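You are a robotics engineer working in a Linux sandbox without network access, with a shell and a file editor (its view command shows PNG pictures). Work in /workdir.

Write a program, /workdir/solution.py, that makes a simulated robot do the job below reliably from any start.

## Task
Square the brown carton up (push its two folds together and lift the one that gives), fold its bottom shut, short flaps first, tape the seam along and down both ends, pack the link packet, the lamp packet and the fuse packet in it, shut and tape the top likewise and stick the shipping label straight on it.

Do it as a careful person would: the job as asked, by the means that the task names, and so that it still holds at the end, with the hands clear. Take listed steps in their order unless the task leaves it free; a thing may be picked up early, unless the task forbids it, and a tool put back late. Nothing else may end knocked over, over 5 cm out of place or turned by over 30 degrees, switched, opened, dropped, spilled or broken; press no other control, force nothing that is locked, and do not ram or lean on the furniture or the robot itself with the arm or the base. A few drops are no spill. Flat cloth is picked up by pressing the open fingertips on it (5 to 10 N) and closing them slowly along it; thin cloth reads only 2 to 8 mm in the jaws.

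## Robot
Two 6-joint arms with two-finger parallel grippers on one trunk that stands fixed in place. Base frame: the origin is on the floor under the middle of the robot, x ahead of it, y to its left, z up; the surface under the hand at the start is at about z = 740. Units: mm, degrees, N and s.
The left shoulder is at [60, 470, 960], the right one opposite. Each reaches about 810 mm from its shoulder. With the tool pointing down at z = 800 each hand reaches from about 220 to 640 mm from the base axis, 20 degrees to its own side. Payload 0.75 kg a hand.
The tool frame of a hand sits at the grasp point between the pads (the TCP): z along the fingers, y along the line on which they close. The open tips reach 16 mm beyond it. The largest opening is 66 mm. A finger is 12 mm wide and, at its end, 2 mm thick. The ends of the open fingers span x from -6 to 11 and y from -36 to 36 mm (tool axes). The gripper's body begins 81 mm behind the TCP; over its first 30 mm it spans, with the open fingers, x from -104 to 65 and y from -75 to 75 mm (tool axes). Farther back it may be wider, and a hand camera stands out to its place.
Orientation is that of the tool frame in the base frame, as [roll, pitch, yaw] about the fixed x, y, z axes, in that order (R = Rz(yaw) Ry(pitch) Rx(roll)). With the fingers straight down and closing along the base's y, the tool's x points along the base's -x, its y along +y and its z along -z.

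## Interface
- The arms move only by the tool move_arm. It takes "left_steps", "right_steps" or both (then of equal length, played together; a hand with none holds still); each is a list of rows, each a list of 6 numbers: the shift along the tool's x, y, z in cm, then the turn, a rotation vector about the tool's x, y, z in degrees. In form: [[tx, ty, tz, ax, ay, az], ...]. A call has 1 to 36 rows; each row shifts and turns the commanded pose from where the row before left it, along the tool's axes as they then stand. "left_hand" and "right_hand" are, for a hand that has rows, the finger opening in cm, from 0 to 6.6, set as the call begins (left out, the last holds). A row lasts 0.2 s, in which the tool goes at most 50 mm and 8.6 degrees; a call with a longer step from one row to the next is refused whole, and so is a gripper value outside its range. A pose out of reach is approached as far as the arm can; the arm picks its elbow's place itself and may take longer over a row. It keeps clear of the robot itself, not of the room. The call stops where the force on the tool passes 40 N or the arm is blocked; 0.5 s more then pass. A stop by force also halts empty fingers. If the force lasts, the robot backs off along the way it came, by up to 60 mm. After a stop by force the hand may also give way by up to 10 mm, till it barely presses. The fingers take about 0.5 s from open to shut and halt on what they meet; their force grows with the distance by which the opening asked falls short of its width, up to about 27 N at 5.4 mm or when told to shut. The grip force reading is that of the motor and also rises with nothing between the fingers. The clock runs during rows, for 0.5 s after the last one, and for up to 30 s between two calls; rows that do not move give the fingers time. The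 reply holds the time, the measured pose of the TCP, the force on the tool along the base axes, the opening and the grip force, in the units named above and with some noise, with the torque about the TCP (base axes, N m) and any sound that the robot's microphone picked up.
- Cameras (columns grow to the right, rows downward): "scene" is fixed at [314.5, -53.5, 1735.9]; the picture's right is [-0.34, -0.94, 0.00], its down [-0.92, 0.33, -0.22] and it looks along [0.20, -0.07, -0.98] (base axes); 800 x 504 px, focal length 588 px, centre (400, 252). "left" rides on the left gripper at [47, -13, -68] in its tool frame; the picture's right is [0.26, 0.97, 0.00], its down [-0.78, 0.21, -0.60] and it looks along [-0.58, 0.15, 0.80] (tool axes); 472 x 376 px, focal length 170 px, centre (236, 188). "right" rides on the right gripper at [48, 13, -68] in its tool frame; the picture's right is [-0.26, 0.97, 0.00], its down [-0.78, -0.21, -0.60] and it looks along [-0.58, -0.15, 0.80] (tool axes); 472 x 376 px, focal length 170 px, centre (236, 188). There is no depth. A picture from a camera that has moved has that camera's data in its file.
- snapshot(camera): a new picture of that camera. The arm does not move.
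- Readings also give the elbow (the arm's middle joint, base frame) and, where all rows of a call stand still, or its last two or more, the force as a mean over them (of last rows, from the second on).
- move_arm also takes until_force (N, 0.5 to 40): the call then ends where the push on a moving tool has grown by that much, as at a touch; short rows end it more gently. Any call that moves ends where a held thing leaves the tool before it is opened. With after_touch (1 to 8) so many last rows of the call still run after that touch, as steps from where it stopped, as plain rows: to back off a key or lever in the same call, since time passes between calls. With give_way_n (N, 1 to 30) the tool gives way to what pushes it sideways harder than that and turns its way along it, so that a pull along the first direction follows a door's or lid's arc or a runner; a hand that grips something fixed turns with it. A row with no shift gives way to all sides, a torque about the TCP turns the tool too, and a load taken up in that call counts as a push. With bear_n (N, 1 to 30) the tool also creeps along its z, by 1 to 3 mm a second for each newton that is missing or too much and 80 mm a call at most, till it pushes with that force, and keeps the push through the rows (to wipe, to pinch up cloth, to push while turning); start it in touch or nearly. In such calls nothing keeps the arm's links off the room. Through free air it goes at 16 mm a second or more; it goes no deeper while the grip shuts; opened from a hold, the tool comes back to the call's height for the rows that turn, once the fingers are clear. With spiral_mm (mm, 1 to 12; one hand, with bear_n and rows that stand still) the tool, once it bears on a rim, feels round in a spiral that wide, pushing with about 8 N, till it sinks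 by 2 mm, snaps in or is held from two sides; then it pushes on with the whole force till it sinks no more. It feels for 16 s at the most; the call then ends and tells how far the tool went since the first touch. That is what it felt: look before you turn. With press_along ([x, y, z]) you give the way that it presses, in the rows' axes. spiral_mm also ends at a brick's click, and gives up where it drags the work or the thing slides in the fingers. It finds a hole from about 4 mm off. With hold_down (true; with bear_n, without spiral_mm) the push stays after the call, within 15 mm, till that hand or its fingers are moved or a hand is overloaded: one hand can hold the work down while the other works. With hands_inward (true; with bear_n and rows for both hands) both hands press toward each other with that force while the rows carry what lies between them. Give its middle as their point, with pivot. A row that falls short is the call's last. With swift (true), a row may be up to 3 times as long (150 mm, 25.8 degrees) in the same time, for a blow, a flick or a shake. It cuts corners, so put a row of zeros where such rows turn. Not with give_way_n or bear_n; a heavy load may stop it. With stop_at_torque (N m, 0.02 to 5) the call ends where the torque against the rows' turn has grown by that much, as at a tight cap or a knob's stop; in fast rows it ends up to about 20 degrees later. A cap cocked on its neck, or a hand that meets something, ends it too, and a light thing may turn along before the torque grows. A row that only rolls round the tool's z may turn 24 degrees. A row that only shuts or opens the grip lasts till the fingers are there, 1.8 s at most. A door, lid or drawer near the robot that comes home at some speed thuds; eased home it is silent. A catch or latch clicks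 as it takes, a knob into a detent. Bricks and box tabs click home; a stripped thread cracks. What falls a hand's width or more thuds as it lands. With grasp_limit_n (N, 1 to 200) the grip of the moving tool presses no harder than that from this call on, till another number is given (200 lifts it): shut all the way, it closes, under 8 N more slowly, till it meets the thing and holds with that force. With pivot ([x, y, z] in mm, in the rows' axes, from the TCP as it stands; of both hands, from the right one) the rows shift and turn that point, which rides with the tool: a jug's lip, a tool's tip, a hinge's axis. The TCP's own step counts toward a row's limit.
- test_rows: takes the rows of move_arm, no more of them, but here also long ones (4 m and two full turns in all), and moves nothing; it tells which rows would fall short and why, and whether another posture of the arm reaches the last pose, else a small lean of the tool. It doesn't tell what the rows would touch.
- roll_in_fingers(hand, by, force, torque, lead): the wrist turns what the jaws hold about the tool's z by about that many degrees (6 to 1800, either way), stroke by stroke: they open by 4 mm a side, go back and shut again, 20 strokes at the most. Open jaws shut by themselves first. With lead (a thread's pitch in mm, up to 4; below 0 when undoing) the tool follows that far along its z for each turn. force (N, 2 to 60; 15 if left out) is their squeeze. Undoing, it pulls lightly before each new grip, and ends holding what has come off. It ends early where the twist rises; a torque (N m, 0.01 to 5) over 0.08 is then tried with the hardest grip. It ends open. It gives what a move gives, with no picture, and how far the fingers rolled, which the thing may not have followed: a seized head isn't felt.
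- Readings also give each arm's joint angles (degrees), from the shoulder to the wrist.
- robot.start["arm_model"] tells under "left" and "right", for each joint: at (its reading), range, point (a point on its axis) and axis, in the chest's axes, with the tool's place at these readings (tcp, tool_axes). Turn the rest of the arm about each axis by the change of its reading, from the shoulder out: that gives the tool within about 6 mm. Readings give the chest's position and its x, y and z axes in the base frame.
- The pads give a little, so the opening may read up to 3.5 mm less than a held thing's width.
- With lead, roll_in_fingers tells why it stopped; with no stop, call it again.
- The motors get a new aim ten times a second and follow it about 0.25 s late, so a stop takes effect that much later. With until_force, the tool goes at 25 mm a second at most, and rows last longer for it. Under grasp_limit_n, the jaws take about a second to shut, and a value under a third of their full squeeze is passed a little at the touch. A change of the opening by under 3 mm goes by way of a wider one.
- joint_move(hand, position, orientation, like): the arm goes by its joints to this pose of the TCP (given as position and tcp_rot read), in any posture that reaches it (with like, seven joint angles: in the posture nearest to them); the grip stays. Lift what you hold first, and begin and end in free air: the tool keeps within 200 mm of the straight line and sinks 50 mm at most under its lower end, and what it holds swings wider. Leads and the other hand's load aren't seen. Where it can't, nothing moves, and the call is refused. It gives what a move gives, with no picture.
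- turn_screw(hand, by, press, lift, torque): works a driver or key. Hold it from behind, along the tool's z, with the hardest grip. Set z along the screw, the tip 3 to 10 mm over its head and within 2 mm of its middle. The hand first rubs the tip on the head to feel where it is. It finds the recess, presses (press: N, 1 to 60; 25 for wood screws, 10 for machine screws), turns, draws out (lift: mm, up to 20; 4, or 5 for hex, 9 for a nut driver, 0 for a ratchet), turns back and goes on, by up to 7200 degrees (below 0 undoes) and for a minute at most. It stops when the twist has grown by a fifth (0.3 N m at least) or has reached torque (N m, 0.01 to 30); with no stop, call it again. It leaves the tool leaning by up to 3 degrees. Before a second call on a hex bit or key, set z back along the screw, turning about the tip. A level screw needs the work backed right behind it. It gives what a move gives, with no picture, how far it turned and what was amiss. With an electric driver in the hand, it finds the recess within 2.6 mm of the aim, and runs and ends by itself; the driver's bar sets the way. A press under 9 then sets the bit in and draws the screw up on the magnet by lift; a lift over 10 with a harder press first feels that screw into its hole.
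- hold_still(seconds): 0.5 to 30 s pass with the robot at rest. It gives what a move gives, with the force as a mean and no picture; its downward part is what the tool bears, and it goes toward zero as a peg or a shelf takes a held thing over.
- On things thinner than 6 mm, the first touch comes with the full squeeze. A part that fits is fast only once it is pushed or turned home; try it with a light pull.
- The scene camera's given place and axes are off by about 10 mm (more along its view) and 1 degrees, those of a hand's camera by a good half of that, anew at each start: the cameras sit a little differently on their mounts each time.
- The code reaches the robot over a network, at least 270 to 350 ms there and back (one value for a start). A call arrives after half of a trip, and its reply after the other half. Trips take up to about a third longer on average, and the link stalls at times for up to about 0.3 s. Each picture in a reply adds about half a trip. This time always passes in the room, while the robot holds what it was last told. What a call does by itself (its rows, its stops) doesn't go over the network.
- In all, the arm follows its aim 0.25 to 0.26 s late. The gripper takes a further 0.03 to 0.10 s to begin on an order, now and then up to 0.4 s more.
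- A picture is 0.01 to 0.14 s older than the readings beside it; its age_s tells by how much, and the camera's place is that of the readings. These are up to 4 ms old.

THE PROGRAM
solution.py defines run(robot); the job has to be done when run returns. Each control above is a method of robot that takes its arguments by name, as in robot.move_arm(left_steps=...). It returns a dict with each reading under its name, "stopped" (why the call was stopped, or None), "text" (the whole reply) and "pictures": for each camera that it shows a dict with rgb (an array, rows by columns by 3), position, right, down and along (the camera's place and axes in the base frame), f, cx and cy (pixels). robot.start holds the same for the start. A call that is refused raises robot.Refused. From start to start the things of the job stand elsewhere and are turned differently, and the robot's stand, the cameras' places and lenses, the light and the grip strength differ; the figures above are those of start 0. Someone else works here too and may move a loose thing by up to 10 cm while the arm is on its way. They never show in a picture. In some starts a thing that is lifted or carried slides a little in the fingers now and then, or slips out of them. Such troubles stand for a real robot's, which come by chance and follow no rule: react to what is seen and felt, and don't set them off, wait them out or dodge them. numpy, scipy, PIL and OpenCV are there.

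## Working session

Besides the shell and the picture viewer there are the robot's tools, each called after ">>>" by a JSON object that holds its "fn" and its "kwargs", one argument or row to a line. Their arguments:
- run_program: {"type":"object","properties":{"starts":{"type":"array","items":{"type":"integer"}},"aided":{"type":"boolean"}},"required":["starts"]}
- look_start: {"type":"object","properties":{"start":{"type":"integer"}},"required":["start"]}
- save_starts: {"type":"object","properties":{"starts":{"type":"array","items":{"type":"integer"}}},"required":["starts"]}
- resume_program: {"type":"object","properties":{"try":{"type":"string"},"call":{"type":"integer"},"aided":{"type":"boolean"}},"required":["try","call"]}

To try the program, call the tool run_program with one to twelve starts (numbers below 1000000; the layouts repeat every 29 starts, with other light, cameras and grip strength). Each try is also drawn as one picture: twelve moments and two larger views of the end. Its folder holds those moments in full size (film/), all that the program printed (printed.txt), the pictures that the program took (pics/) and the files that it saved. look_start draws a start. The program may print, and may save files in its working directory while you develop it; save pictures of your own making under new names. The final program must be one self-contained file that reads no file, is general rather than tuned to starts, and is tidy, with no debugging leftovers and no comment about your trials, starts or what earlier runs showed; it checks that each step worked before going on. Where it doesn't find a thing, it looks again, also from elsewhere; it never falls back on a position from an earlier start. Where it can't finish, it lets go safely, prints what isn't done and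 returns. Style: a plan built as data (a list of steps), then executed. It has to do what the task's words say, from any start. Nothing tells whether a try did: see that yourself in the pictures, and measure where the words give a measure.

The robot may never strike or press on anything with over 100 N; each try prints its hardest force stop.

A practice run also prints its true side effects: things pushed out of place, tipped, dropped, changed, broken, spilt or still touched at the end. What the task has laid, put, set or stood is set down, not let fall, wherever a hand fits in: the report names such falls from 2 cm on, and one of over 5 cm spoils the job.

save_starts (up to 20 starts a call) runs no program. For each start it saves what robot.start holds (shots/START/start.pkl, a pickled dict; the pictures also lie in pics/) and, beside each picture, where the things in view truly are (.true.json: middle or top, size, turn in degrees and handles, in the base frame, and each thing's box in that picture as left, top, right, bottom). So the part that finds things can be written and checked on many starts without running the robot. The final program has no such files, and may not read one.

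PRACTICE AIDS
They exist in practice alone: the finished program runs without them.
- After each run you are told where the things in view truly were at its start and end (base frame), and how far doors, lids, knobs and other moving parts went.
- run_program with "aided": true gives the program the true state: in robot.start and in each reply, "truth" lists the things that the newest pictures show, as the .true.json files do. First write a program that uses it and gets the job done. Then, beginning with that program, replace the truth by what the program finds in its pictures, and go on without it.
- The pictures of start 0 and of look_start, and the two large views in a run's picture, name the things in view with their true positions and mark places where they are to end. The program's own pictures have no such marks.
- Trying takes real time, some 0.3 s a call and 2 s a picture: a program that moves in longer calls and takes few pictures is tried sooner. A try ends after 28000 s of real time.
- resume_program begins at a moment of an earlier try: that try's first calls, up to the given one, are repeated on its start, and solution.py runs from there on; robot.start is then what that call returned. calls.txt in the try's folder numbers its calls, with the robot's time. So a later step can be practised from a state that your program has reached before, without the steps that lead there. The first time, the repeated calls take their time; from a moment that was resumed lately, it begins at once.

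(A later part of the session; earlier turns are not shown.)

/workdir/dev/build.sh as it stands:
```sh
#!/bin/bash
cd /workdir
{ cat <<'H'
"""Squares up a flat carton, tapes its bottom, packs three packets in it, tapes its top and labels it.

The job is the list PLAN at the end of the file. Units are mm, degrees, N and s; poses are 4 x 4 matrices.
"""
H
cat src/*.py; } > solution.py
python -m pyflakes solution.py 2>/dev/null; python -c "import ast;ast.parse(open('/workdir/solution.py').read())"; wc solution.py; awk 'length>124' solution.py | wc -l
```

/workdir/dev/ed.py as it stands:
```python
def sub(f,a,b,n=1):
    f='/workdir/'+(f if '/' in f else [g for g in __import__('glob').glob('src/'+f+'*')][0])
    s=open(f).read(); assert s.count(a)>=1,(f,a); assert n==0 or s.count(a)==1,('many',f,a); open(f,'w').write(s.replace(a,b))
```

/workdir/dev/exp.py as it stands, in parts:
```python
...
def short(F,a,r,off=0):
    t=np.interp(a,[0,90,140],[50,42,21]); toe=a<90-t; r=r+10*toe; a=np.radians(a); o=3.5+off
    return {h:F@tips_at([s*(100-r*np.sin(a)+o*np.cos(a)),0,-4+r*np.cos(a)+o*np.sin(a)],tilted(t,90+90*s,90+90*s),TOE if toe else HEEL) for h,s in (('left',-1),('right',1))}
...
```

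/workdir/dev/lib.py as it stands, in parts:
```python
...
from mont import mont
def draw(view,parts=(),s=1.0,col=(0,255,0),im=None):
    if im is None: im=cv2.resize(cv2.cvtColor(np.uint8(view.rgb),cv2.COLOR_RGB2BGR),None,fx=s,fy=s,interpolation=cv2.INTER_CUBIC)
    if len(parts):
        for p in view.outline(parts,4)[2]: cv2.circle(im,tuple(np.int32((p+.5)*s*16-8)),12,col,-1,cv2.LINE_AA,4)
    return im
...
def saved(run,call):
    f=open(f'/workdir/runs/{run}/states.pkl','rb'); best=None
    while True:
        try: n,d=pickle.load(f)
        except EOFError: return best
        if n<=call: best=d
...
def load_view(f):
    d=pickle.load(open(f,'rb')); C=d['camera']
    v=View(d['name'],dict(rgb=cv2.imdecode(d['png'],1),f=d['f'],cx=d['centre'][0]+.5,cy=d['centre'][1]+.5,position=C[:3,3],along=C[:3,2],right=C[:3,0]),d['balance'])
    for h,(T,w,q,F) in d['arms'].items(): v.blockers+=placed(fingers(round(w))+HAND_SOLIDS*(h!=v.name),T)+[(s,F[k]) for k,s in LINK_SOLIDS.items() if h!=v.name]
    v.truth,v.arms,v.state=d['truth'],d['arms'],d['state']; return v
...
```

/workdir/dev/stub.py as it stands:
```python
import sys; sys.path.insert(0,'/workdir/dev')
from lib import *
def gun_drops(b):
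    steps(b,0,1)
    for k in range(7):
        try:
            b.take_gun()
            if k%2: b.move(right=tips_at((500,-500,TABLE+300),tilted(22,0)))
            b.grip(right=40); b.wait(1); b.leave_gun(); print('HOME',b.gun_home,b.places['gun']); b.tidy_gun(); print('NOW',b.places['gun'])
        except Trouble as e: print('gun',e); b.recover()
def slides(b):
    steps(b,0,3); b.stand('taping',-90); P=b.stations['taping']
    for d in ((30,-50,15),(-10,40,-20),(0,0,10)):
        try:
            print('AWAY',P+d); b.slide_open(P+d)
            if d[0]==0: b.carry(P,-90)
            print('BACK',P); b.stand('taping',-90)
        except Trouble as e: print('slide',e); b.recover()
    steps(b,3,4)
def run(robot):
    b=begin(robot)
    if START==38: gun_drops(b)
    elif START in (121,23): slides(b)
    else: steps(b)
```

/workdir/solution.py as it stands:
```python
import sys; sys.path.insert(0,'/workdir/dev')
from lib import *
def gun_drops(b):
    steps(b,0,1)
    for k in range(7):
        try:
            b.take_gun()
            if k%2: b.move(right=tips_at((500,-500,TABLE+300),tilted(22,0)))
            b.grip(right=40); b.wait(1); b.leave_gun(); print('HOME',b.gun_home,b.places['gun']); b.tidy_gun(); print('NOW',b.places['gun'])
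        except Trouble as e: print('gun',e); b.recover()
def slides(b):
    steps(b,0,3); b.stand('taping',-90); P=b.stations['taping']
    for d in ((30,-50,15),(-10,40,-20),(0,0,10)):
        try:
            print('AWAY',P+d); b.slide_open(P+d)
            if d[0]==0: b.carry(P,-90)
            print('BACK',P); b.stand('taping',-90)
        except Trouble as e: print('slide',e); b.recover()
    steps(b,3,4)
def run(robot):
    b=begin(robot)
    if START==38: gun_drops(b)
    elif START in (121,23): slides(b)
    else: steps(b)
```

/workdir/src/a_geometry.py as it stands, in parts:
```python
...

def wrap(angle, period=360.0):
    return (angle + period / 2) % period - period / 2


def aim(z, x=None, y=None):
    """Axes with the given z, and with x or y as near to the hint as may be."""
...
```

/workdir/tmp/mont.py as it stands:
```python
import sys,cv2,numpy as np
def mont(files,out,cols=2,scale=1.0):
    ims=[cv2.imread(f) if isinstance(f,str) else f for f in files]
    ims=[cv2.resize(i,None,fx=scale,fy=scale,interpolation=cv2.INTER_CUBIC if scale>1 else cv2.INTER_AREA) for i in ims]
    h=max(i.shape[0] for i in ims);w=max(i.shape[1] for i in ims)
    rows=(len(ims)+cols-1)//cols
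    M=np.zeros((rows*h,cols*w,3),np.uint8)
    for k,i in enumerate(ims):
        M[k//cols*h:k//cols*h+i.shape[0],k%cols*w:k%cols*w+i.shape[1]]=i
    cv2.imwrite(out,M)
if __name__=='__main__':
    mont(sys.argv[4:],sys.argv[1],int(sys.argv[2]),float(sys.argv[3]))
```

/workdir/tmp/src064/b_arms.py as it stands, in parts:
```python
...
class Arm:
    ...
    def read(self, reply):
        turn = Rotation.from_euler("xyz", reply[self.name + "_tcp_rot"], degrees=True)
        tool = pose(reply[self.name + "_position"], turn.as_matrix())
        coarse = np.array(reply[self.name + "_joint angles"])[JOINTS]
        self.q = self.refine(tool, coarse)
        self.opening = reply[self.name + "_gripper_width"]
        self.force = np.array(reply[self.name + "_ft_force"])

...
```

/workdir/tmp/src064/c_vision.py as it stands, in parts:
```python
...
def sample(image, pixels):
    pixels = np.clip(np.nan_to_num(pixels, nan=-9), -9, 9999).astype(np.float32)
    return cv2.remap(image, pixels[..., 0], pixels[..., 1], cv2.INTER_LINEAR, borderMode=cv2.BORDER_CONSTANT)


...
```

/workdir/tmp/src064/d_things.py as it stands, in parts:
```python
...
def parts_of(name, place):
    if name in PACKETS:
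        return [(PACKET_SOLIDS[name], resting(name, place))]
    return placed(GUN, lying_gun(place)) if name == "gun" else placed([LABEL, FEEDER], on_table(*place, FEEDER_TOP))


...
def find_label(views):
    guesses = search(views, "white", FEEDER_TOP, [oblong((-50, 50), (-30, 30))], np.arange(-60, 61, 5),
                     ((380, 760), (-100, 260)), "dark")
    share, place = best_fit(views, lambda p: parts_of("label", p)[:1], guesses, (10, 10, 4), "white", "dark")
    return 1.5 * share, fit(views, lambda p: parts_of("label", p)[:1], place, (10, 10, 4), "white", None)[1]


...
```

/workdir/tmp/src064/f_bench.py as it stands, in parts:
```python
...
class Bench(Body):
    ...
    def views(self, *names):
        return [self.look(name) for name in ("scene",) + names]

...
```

```bash
cd /workdir; cat src/e_calibrate.py src/h_packets.py; awk 'length>124 {print FILENAME": "FNR": "$0}' src/*.py; python -m pyflakes --version
```

```text
# ---------------------------------------------------------------- calibration

ARM_SPREAD = np.array([1.2, 0.5, 0.5, 3, 2, 3, 4, 4, 2, 0.3, 0.3, 0.7, 0.7, 1.0, 0.3, 0.3, 0.3])
SCENE_SPREAD = np.array([8, 8, 20, 0.8, 0.8, 0.8])
FINGERS_SEEN = np.array([0, 15, 80.0])      # about where a hand camera sees its own fingers


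def mount_from_fingers(arm, views):
    """Where a hand's camera sits, from the outline of its own open fingers."""
    light = np.mean([np.minimum(view.rgb.max(2), 140) for view in views], 0).astype(np.float32)
    view = View(arm.name, {"rgb": views[0].rgb, "f": views[0].f, "cx": views[0].centre[0] + 0.5,
                           "cy": views[0].centre[1] + 0.5, "position": arm.given_mount[:3, 3],
                           "along": arm.given_mount[:3, 2], "right": arm.given_mount[:3, 0]})
    _, points, _, normal = view.outline([(finger_end(arm.opening, side), np.eye(4)) for side in (1, -1)], 1.5)
    points, normal = points[points[:, 2] > -19], normal[points[:, 2] > -19]
    shift = np.zeros(3)
    for step, count, width in ((1.5, 12, 4.0), (0.5, 5, 2.0), (0.15, 5, 1.0)):
        span = step * np.arange(-count, count + 1)
        shifts = shift + np.array(list(itertools.product(span, span, 2 * span)))
        seen = at(inv(arm.given_mount), points)[None] - shifts[:, None]
        pixels = seen[..., :2] / seen[..., 2:] * view.f + view.centre
        contrast = sample(light, pixels + width * normal) - sample(light, pixels - width * normal)
        shift = shifts[(contrast * view.holds(pixels, 5)).sum(1).argmax()]
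    return arm.given_mount @ pose(shift)


def calibrate(body, views):
    """Fit the joint offsets and camera places to the carton, the packets and the table's edges.

    Gives the places found and, for each view, the share of the carton's outline that agrees.
    """
    mounts = {name: mount_from_fingers(arm, [v for v in views if v.name == name])
              for name, arm in body.arms.items()}
    things = {"carton": (flat_parts, find_flat(views), "card", "table", 8)}
    for name in PACKETS:
        things[name] = (functools.partial(parts_of, name), find_packet(views, name)[1], name, "table", 8)
    corner = search(views, "table", 0, [oblong((0, 400), (-800, 0))], np.arange(-12, 13, 2),
                    ((100, 700), (-560, 560)), "grey")[0]
    things["table"] = (lambda p: [(TABLE_SOLID, on_table(*p))], corner, "table", "grey", 25)

    def unpack(x):
        for k, (name, arm) in enumerate(body.arms.items()):
            v = x[17 * k:17 * k + 17] * ARM_SPREAD
            arm.offset = v[:6]
            arm.base = pose(v[6:9]) @ about(arm.shoulder, (v[9], v[10], 0))
            arm.mount = mounts[name] @ pose(v[11:14]) @ about(FINGERS_SEEN, v[14:17])
        shift = x[34:40] * SCENE_SPREAD
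        for view in views:
            arm = body.arms.get(view.name)
            view.camera = arm.place(view.q) @ arm.mount if arm else view.given @ pose(shift[:3], spin(shift[3:]))
        return {name: thing[1] + x[40 + 3 * k:43 + 3 * k] * (30, 30, 8)
                for k, (name, thing) in enumerate(things.items())}

    x = np.zeros(40 + 3 * len(things))
    for reach in (30, 24, 16, 10, 6, 4, 3):
        places = unpack(x)
        marks = {name: [view.marks(build(places[name]), inside, outside, reach, spacing) for view in views]
                 for name, (build, _, inside, outside, spacing) in things.items()}

        def residual(x, marks=marks):
            poses = {name: np.array([T for _, T in things[name][0](p)]) for name, p in unpack(x).items()}
            return np.concatenate([misses(view, poses[name], m)
                                   for name in things for view, m in zip(views, marks[name]) if len(m[0])])
        x = robust(residual, x, reach / 6, 3)
    places = unpack(x)
    poses = [T for _, T in flat_parts(places["carton"])]
    shares = [((abs(misses(view, poses, m)) < 1).sum() + 5) / (m[-1] + 5) for view, m in zip(views, marks["carton"])]
    return places, np.array(shares)


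# ---------------------------------------------------------------- the packets

WORK_ZONE = block((0, 900), (-800, 118), (TABLE, TABLE + 175))
BEDS = {"link": (30.0, 7.0), "lamp": (-30.0, 7.0), "fuse": (0.0, 44.0)}    # along the carton, and height
DARKEST = {"link": -1.7, "lamp": -0.85, "fuse": -0.85}     # darker than this, shaded card has a packet's colour


def moving_holds(name, side=0):
    """Tool poses on a packet for carrying it about, the handiest first; side leans them across it."""
    return [tips_at((0, 0, PACKETS[name][2] - 19 + abs(side) / 6), spin(Y * side) @ tilted(tilt, toward))
            for tilt in (0, 20, -20, 38, -38, 50, 59) for toward in (90, -90)]


def half_turns(name):
    """The turns that leave a packet's shape as it is."""
    return [about(Z * PACKETS[name][2] / 2, axis * 180) for axis in (0 * Z, X, Y, Z)]


def takings(name, T, side):
    """Ways to take a packet however it rests: its pose, the hold, and the roll with which it is then set down.

    One that lies on its side is let go leaning so far that it tips flat.
    """
    width, length, height = PACKETS[name]
    upward = np.argmax(abs(T[2, :3]))
    if upward == 2:
        return [(T, hold, 0) for hold in moving_holds(name, side)]
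    if upward == 1:
        holds = [(tips_at((0, length / 2 - 35, height / 2 - 2), tilted(tilt, -90)), 0) for tilt in (45, 55, 35)]
    else:
        holds = [(tips_at((width / 2 - 16, 0, height / 2), spin(Y * 90) @ tilted(tilt, toward)), -42)
                 for tilt in (0, 25, -25) for toward in (90, -90)]
    return [(T @ turn, *hold) for hold in holds for turn in half_turns(name) if (T @ turn)[2, upward] > 0]


def packing_holds(name):
    """Shallow holds near one end, with which the hand fits between the carton's flaps."""
    hold = tips_at((0, 21, PACKETS[name][2] - 12), tilted(0, 90))
    return [hold, pose(R=spin(Z * 180)) @ hold]


class Packing(Squaring):
    """Moving the packets out of the way, and into the carton."""

    def can_take(self, hand, tool, others, opening=66):
        """Whether an open hand can come down to this pose between the other things."""
        furniture = placed(FURNITURE, np.eye(4)) + [(BEAM, pose(10 * X))]
        return (all(self.arms[hand].postures(shifted(tool, step)) for step in (0 * Z, 65 * Z, 8 * X))
                and clearance(open_hand(tool, opening), others + furniture) > 3
                and self.arms[hand].entry([shifted(tool, 65 * Z), tool]) is not None)

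    def is_aside(self, name, place, others):
        """Whether a packet lies out of the carton's way, ready for packing."""
        zones = [(WORK_ZONE, np.eye(4)), (LEFT_LANE, on_table(*self.stations["flat"]))][:1 if self.creased else 2]
        return clearance(parts_of(name, place), zones) > 0 and any(
            self.can_take("left", on_table(*place) @ hold, others + zones[:1]) for hold in packing_holds(name))

    def is_handy(self, name, place, others):
        return any(self.can_take("left", on_table(*place) @ hold, others) for hold in moving_holds(name)[:6])

    def is_beyond(self, name, place, _others):
        """Whether a packet that is not the next to be packed lies farther off than the carton will come."""
        parts, farthest = parts_of(name, place), max(station[0] for station in self.stations.values()) + 125
        if name == self.loose[0] or skin(parts)[:, 0].min() < farthest:
            return False
        slide = Solid(skin(carton_model(self.carton)[1] + flat_parts(self.stations["flat"])))
        return clearance(parts, [(slide, np.eye(4))]) > 15

    @property
    def loose(self):
        return [name for name in PACKETS if name not in self.packed]

    def awkward(self, name):
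        """0 for a packet that may stay; 1 if it lies flat where the left hand can take it with ease; else 2."""
        place, others = self.places[name], self.things(name, "carton")
        if len(place) > 3:
            return 2
        if self.is_aside(name, place, others) or (self.is_beyond(name, place, others) and next(
                self.free_places(name, others, self.is_aside, 0), None) is None):
            return 0
        return 1 if self.is_handy(name, place, others) else 2

    def free_places(self, name, others, suits, margin):
        """Places with room for a packet and fingers that suit it even if it is set down a little off.

        Those at the left come first, from the robot outward, and by margin farther from the table's edges.
        """
        lanes = [*range(50 + margin, 49, -10), *range(60 + margin, 420, 20)]
        for gap_wanted, across, turn, along in itertools.product((22, 17), lanes, (0, 90), range(22 + margin, 330, 8)):
            T = self.table @ pose((along + turn / 4, turn / 5 - across, 0), spin(Z * turn))
            place = np.r_[T[:2, 3], heading(T[:, 0])]
            if (clearance(parts_of(name, place), others) > gap_wanted
                    and all(suits(name, place - off * Y, others) for off in {0, margin / 4})):
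                yield place

    def edge_margin(self, names):
        """The widest margin with which these packets all find a place aside."""
        for margin in (40, 30, 20, 10):
            others = self.things("carton", *names)
            for name in names:
                place = next(self.free_places(name, others, self.is_aside, margin + 10), None)
                if place is None:
                    break
                others += parts_of(name, place)
            else:
                return margin
        return 0

    def wishes(self, levels):
        """Packets, each with what a new place has to be like, its margin and the hand's lean: the best first.

        If there is no room aside, the row there is closed up or, failing that, a packet is laid beyond the carton.
        """
        def closer(name, place, others):
            return place[0] < self.places[name][0] - 12 and self.is_aside(name, place, others)

        def beyond(name, place, others):
            return self.is_beyond(name, place - 7 * (X + Y), others)

        names = sorted((name for name in levels if not self.is_covered(name)), key=lambda name: -len(self.places[name]))
        sides, margins = (0, 14, -14), {self.edge_margin([name for name in levels if levels[name]]), 0}
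        for margin, side, level, name in itertools.product(sorted(margins)[::-1], sides, (0, 1), names):
            if levels[name] > level:
                yield name, (self.is_aside, self.is_handy)[level], margin, side
        if 1 in levels.values():
            yield from ((name, closer, 0, side) for side in sides for name in names if not levels[name])
            yield from ((name, beyond, 0, side) for name in sorted(names[::-1], key=lambda name: not levels[name])
                        for side in sides if not self.is_beyond(name, self.places[name], []))

    def next_shift(self, levels):
        """A packet, hand, pose, hold and new place with which the table gets tidier, or None."""
        for name, suits, margin, side in self.wishes(levels):
            others, T = self.things(name), resting(name, self.places[name])
            hands = HANDS if suits == self.is_handy else HANDS[:1]
            ways = [(hand, start, hold, roll) for start, hold, roll in takings(name, T, side)
                    for hand in hands if self.can_take(hand, start @ hold, others)][:4 if levels[name] > 1 else None]
            for place in self.free_places(name, others, suits, margin) if ways else ():
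                for (hand, start, hold, roll), turn in itertools.product(ways, (0, 180)):
                    there = np.r_[place + turn * Z, 1, 0, roll]
                    if self.can_take(hand, resting(name, there) @ hold, others, 50 if roll else 66):
                        return name, hand, start, hold, there
        return None

    def is_covered(self, name):
        """Whether a packet that has tumbled rests on this one."""
        return any(len(place) > len(self.places[name])
                   and clearance(parts_of(other, place), parts_of(name, self.places[name])) < 6
                   for other, place in self.places.items())

    def make_room(self):
        """Lay the packets that are still loose at the left, out of the carton's way."""
        shifted_one = True
        for _ in range(14):
            self.park()
            if shifted_one:
                self.find(*self.loose)
            levels = {name: self.awkward(name) for name in self.loose}
            if not any(levels.values()):
                return
            if shift := self.next_shift(levels):
                name, hand, start, hold, there = shift
                if shifted_one := self.pick_packet(name, hand, start, hold):
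                    self.set_packet(name, hand, there)
            elif self.is_at("packing"):
                self.stand("turning", 90)
            else:
                raise Trouble("there is no way to move the packets aside")
        raise Trouble("the packets are still in the way")

    def pick_packet(self, name, hand, thought, hold):
        """Lift a packet, if a closer look shows it in about the pose that was thought; gives whether it did."""
        arm, tool = self.arms[hand], thought @ hold
        self.reach(**{hand: [shifted(tool, 65 * Z), tool], hand + "_hand": 6.6})
        self.find(name, hands=(hand,))
        start = min(resting(name, self.places[name]) @ half_turns(name), key=lambda T: gap(T, thought)[1])
        if np.hypot(*gap(start, thought)) > 15:
            return False
        tool = start @ hold
        if gap(arm.aimed, tool)[0] > 80:
            self.reach(**{hand: [shifted(tool, 65 * Z), tool]})
        self.move(**{hand: shifted(tool, 28 * Z)})
        self.settle(hand)
        self.move(**{hand: tool}, speed=60)
        self.grip(6, 18, **{hand: 0})
        if abs(arm.opening + 1.5 - abs(hold[:3, 1]).round() @ PACKETS[name]) > 5:
            raise Trouble(f"the {name} packet is not in the fingers")
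        arm.held, self.taken[hand] = [(PACKET_SOLIDS[name], inv(hold))], (name, self.places.pop(name))
        self.move(**{hand: shifted(tool, 65 * Z)}, speed=90, carrying=True)
        self.still_holding(hand)
        return True

    def has_packet(self, hand):
        arm = self.arms[hand]
        return abs(arm.opening - abs(arm.held[0][1][1, :3]).round() @ PACKETS[self.taken[hand][0]]) < 8

    def still_holding(self, hand):
        if not self.has_packet(hand):
            raise Trouble(f"the {self.taken[hand][0]} packet has slipped out of the fingers")

    def set_packet(self, name, hand, place):
        arm = self.arms[hand]
        tool = min(resting(name, place) @ half_turns(name) @ inv(arm.held[0][1]),
                   key=lambda T: (T[2, 2] > -0.3, not self.can_take(hand, T, self.things(), 50)))
        away = [tool @ pose(-22 * Z), shifted(tool, 65 * Z)]
        self.reach(**{hand: [away[1], tool]}, carrying=True)
        self.still_holding(hand)
        self.move(**{hand: tool}, speed=70, carrying=True)
        self.let_go(hand, arm.opening + 13)
        self.places[name] = place[:3]
        self.move(**{hand: away[not arm.postures(away[0]):]})

    def way_in(self, name):
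        """Tool poses that bring a packet, low end first, from over the carton down to its bed."""
        def over(x, side):
            lean = pose(R=spin(-Y * side) @ spin(X * 15))
            lowest, tips = at(lean, PACKET_SOLIDS[name].points)[:, 2].min(), at(lean @ hold, TIP)
            return on_table(*self.carton[PLACE]) @ pose((x, 25 - tips[1], height - lowest)) @ lean @ hold

        (along, height), hold = BEDS[name], packing_holds(name)[0]
        bed = over(along, 6 * np.sign(along))
        return [raised(over(-15, 6), 225), raised(bed, 125), bed]

    def seen_inside(self, name):
        """Whether a packet shows in the carton."""
        floor = [(block((-85, 85), (-55, 55), (30, 70)), on_table(*self.carton[PLACE]))]
        mouth = [(block((-100, 100), (-70, 70), (170, 171)), floor[0][1])]
        for view in self.views("left"):
            distance = np.linalg.norm(view.camera[:3, 3] - floor[0][1][:3, 3])
            seen = view.shows(name) * (view.tone[..., 2] > DARKEST[name])
            if (seen * view.cover(floor) * view.cover(mouth)).sum() * (distance / view.f) ** 2 > 500:
                return True
        return False

    def seen_outside(self, name):
        share, place = find_packet(self.views("left"), name)
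        return share > 0.5 and np.linalg.norm(place[:2] - self.carton[:2]) > 90

    def pack(self, name):
        self.park()
        if self.seen_outside(name) or not self.seen_inside(name):
            self.make_room()
            if not self.is_at("packing"):
                self.stand("packing", 90)
                self.park()
            T, others = on_table(*self.places[name]), self.things(name)
            holds = [hold for hold in packing_holds(name) if self.can_take("left", T @ hold, others)]
            if not holds:
                raise Trouble(f"there is no room to take the {name} packet")
            if not self.pick_packet(name, "left", T, holds[0]):
                raise Trouble(f"the {name} packet has moved")
            self.locate()
            self.reach(left=self.way_in(name), carrying=True)
            self.still_holding("left")
            self.locate("left")
            way = self.way_in(name)
            self.move(left=way[0], carrying=True)
            self.settle("left")
            self.move(left=way[1:], speed=60, carrying=True)
            self.let_go("left", PACKETS[name][0] + 10)
            self.move(left=way[1::-1], speed=90)
            if not self.seen_inside(name):
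                raise Trouble(f"the {name} packet does not show in the carton")
        self.packed.append(name)
        self.places.pop(name, None)


src/b_arms.py: 427:                 if not (float(short[1]) + 3 * float(short[2]) < 14 if short else "left the tool" in stopped and not carrying):
src/c_vision.py: 124:             strip = sample(self.rgb, pixel[:, None] + (shift[:, None] + np.arange(-2.5, 2.6, 0.5))[..., None] * normal[:, None])
python3.13: No module named pyflakes
```

```bash
cd /workdir && cat > tmp/e5.py <<'E'
import sys; sys.path.insert(0,'dev')
from ed import sub
sub('b','''                if not (float(short[1]) + 3 * float(short[2]) < 14 if short else "left the tool" in stopped and not carrying):
                    break
''','''                if not ("left the tool" in stopped and not carrying or short and float(short[1]) + 3 * float(short[2]) < 14):
                    break
'''.replace('''                if not ("left the tool" in stopped and not carrying or short and float(short[1]) + 3 * float(short[2]) < 14):''','''                slight = short and float(short[1]) + 3 * float(short[2]) < 14
                if not slight and (carrying or "left the tool" not in stopped):'''))
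sub('c','''            strip = sample(self.rgb, pixel[:, None] + (shift[:, None] + np.arange(-2.5, 2.6, 0.5))[..., None] * normal[:, None])
''','''            across = shift[:, None] + np.arange(-2.5, 2.6, 0.5)
            strip = sample(self.rgb, pixel[:, None] + across[..., None] * normal[:, None])
''')
E
python tmp/e5.py; python - <<'E'
import sys; sys.path.insert(0,'dev')
from lib import *
for d in sorted(glob.glob('runs/06[24]_start*')):
    fs=sorted(glob.glob(d+'/v*_scene.pkl')); S=saved(d[5:],40); p=S['places'].get('label')
    if p is None: continue
    o=''
    for f in (fs[1],fs[-1]):
        s,q=find_label([load_view(f)]); o+=f' {s:.2f} d{np.linalg.norm((q-p)[:2]):.0f}'
    print(d[5:],o,end=' | ')
E
```

```text
062_start19  1.09 d0 0.43 d155 | 062_start23  1.30 d0 0.48 d188 | 062_start25  1.32 d0 0.00 d188 | 062_start26  1.16 d0 0.00 d98 | 062_start27  1.11 d0 0.39 d253 | 062_start28  1.27 d0 0.36 d274 | 062_start30  1.20 d0 1.05 d0 | 062_start38  1.11 d0 1.11 d0 | 062_start39  1.45 d0 1.25 d0 | 064_start102  1.34 d0 0.39 d198 | 064_start116  1.18 d0 1.16 d0 | 064_start117  1.27 d0 0.45 d197 | 064_start118  1.09 d0 0.48 d262 | 064_start119  1.09 d0 0.02 d152 | 064_start120  1.18 d0 0.11 d175 | 064_start121  1.02 d0 1.02 d0 | 064_start122  1.07 d0 0.48 d200 | 064_start123  1.41 d0 0.00 d127 | 064_start144  1.11 d0 0.34 d268 | 064_start38  1.11 d0 0.45 d205 | 
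```

```bash
cd /workdir && grep -h "find label" runs/0[56]*/log.txt | sed -E 's/.*\[([0-9.]+)\]$/\1/' | sort -n | head -12 | tr '\n' ' '; echo; grep -h "find gun.*label" runs/0[56]*/log.txt | sed -E 's/.*\[([0-9., ]+)\]$/\1/' | awk -F, '{print $2}' | sort -n | head -12 | tr '\n' ' '
```

```text
0.2 0.63 0.66 0.67 0.68 0.7 0.7 0.7 0.71 0.72 0.72 0.73 
 0.02  0.32  0.62  0.65  0.67  0.67  0.68  0.68  0.68  0.7  0.71  0.71 
```

```bash
cd /workdir && grep "find gun.*label" runs/0[56]*/log.txt | grep -E "\[[0-9.]+, (0.02|0.32)," | cut -c1-220; cat > tmp/e6.py <<'E'
import sys; sys.path.insert(0,'dev')
from ed import sub
sub('d','''    return 1.5 * share, fit(views, lambda p: parts_of("label", p)[:1]''','''    return share, fit(views, lambda p: parts_of("label", p)[:1]''')
sub('k','find_label(self.views())[0] > 0.3','find_label(self.views())[0] > 0.5')
E
python tmp/e6.py; cat > tmp/unused.py <<'E'
import ast,re,sys
s=open('/workdir/solution.py').read(); t=ast.parse(s)
names=set()
for n in ast.walk(t):
    if isinstance(n,(ast.FunctionDef,ast.ClassDef)): names.add(n.name)
    elif isinstance(n,ast.alias): names.add(n.asname or n.name)
    elif isinstance(n,ast.Name) and isinstance(n.ctx,ast.Store): names.add(n.id)
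    elif isinstance(n,ast.Attribute) and isinstance(n.ctx,ast.Store): names.add(n.attr)
print([n for n in names if len(re.findall(r'\b'+n+r'\b',s))<2])
for f in ast.walk(t):
    if isinstance(f,ast.FunctionDef):
        st={n.id for n in ast.walk(f) if isinstance(n,ast.Name) and isinstance(n.ctx,ast.Store)}|{a.arg for a in f.args.args+f.args.kwonlyargs}
        ld={n.id for n in ast.walk(f) if isinstance(n,ast.Name) and isinstance(n.ctx,ast.Load)}
        if u:=[x for x in st-ld if not x.startswith('_') and x!='self']: print(f.name,u)
import builtins
allst=names|{a.arg for f in ast.walk(t) if isinstance(f,ast.arguments) for a in f.args+f.kwonlyargs+[x for x in (f.vararg,f.kwarg) if x]}
print('undefined',{n.id for n in ast.walk(t) if isinstance(n,ast.Name)}-allst-set(dir(builtins)))
E
dev/build.sh; python tmp/unused.py; cp dev/stub.py solution.py; (python dev/dry.py 20 0 5 9 > tmp/d1.txt 2>&1 &  python dev/dry.py 20 14 23 28 > tmp/d2.txt 2>&1; wait); grep -c " ok" tmp/d1.txt tmp/d2.txt
```

```text
runs/059_start13/log.txt:[39] find gun[ 429. -569.   16.] label[531.  17. -13.]E[  1.   0. -13.] link[397. -22.  65.]E[ 3. -3. -0.] lamp[389. 147.  13.]E[ 3. -3. -1.] fuse[272. 132. -58.]E[ -1. -26.  81.] [0.38, 0.02, 0.
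runs/060_start20/log.txt:[35] find gun[ 513. -554.   11.] label[619.  44.   1.] link[337.  86.   4.] lamp[479.   8. -20.] fuse[490. 179.  39.] [0.89, 0.32, 0.85, 0.42, 0.83]
  2424  14694 120309 solution.py
0
['wrap']
undefined {'error'}
tmp/d1.txt:3
tmp/d2.txt:3
```

```bash
cd /workdir && python - <<'E'
import sys; sys.path.insert(0,'dev')
from ed import sub
w='''def wrap(angle, period=360.0):
    return (angle + period / 2) % period - period / 2


'''
sub('a',w,''); sub('dev/lib.py','def draw(view',w+'def draw(view')
from lib import *
o=[]
for d in sorted(glob.glob('runs/05[89]_start*')+glob.glob('runs/06[0-2]_start*')):
    fs=[f for f in sorted(glob.glob(d+'/v0[34]*.pkl')) if int(f.split('/v')[1][:3])>=33][:3]
    if len(fs)<3 or 'scene' not in fs[0]: continue
    s,q=find_label([load_view(f) for f in fs]); o.append(round(float(s),2))
print(sorted(o))
E
```

```text
[0.38, 0.63, 0.65, 0.67, 0.67, 0.68, 0.7, 0.7, 0.71, 0.72, 0.72, 0.72, 0.72, 0.73, 0.73, 0.73, 0.73, 0.74, 0.74, 0.74, 0.75, 0.76, 0.76, 0.77, 0.77, 0.77, 0.78, 0.79, 0.8, 0.85, 0.85, 0.85, 0.88, 0.88, 0.88, 0.88, 0.89, 0.89, 0.95, 0.95, 0.97, 0.97, 0.97]
```

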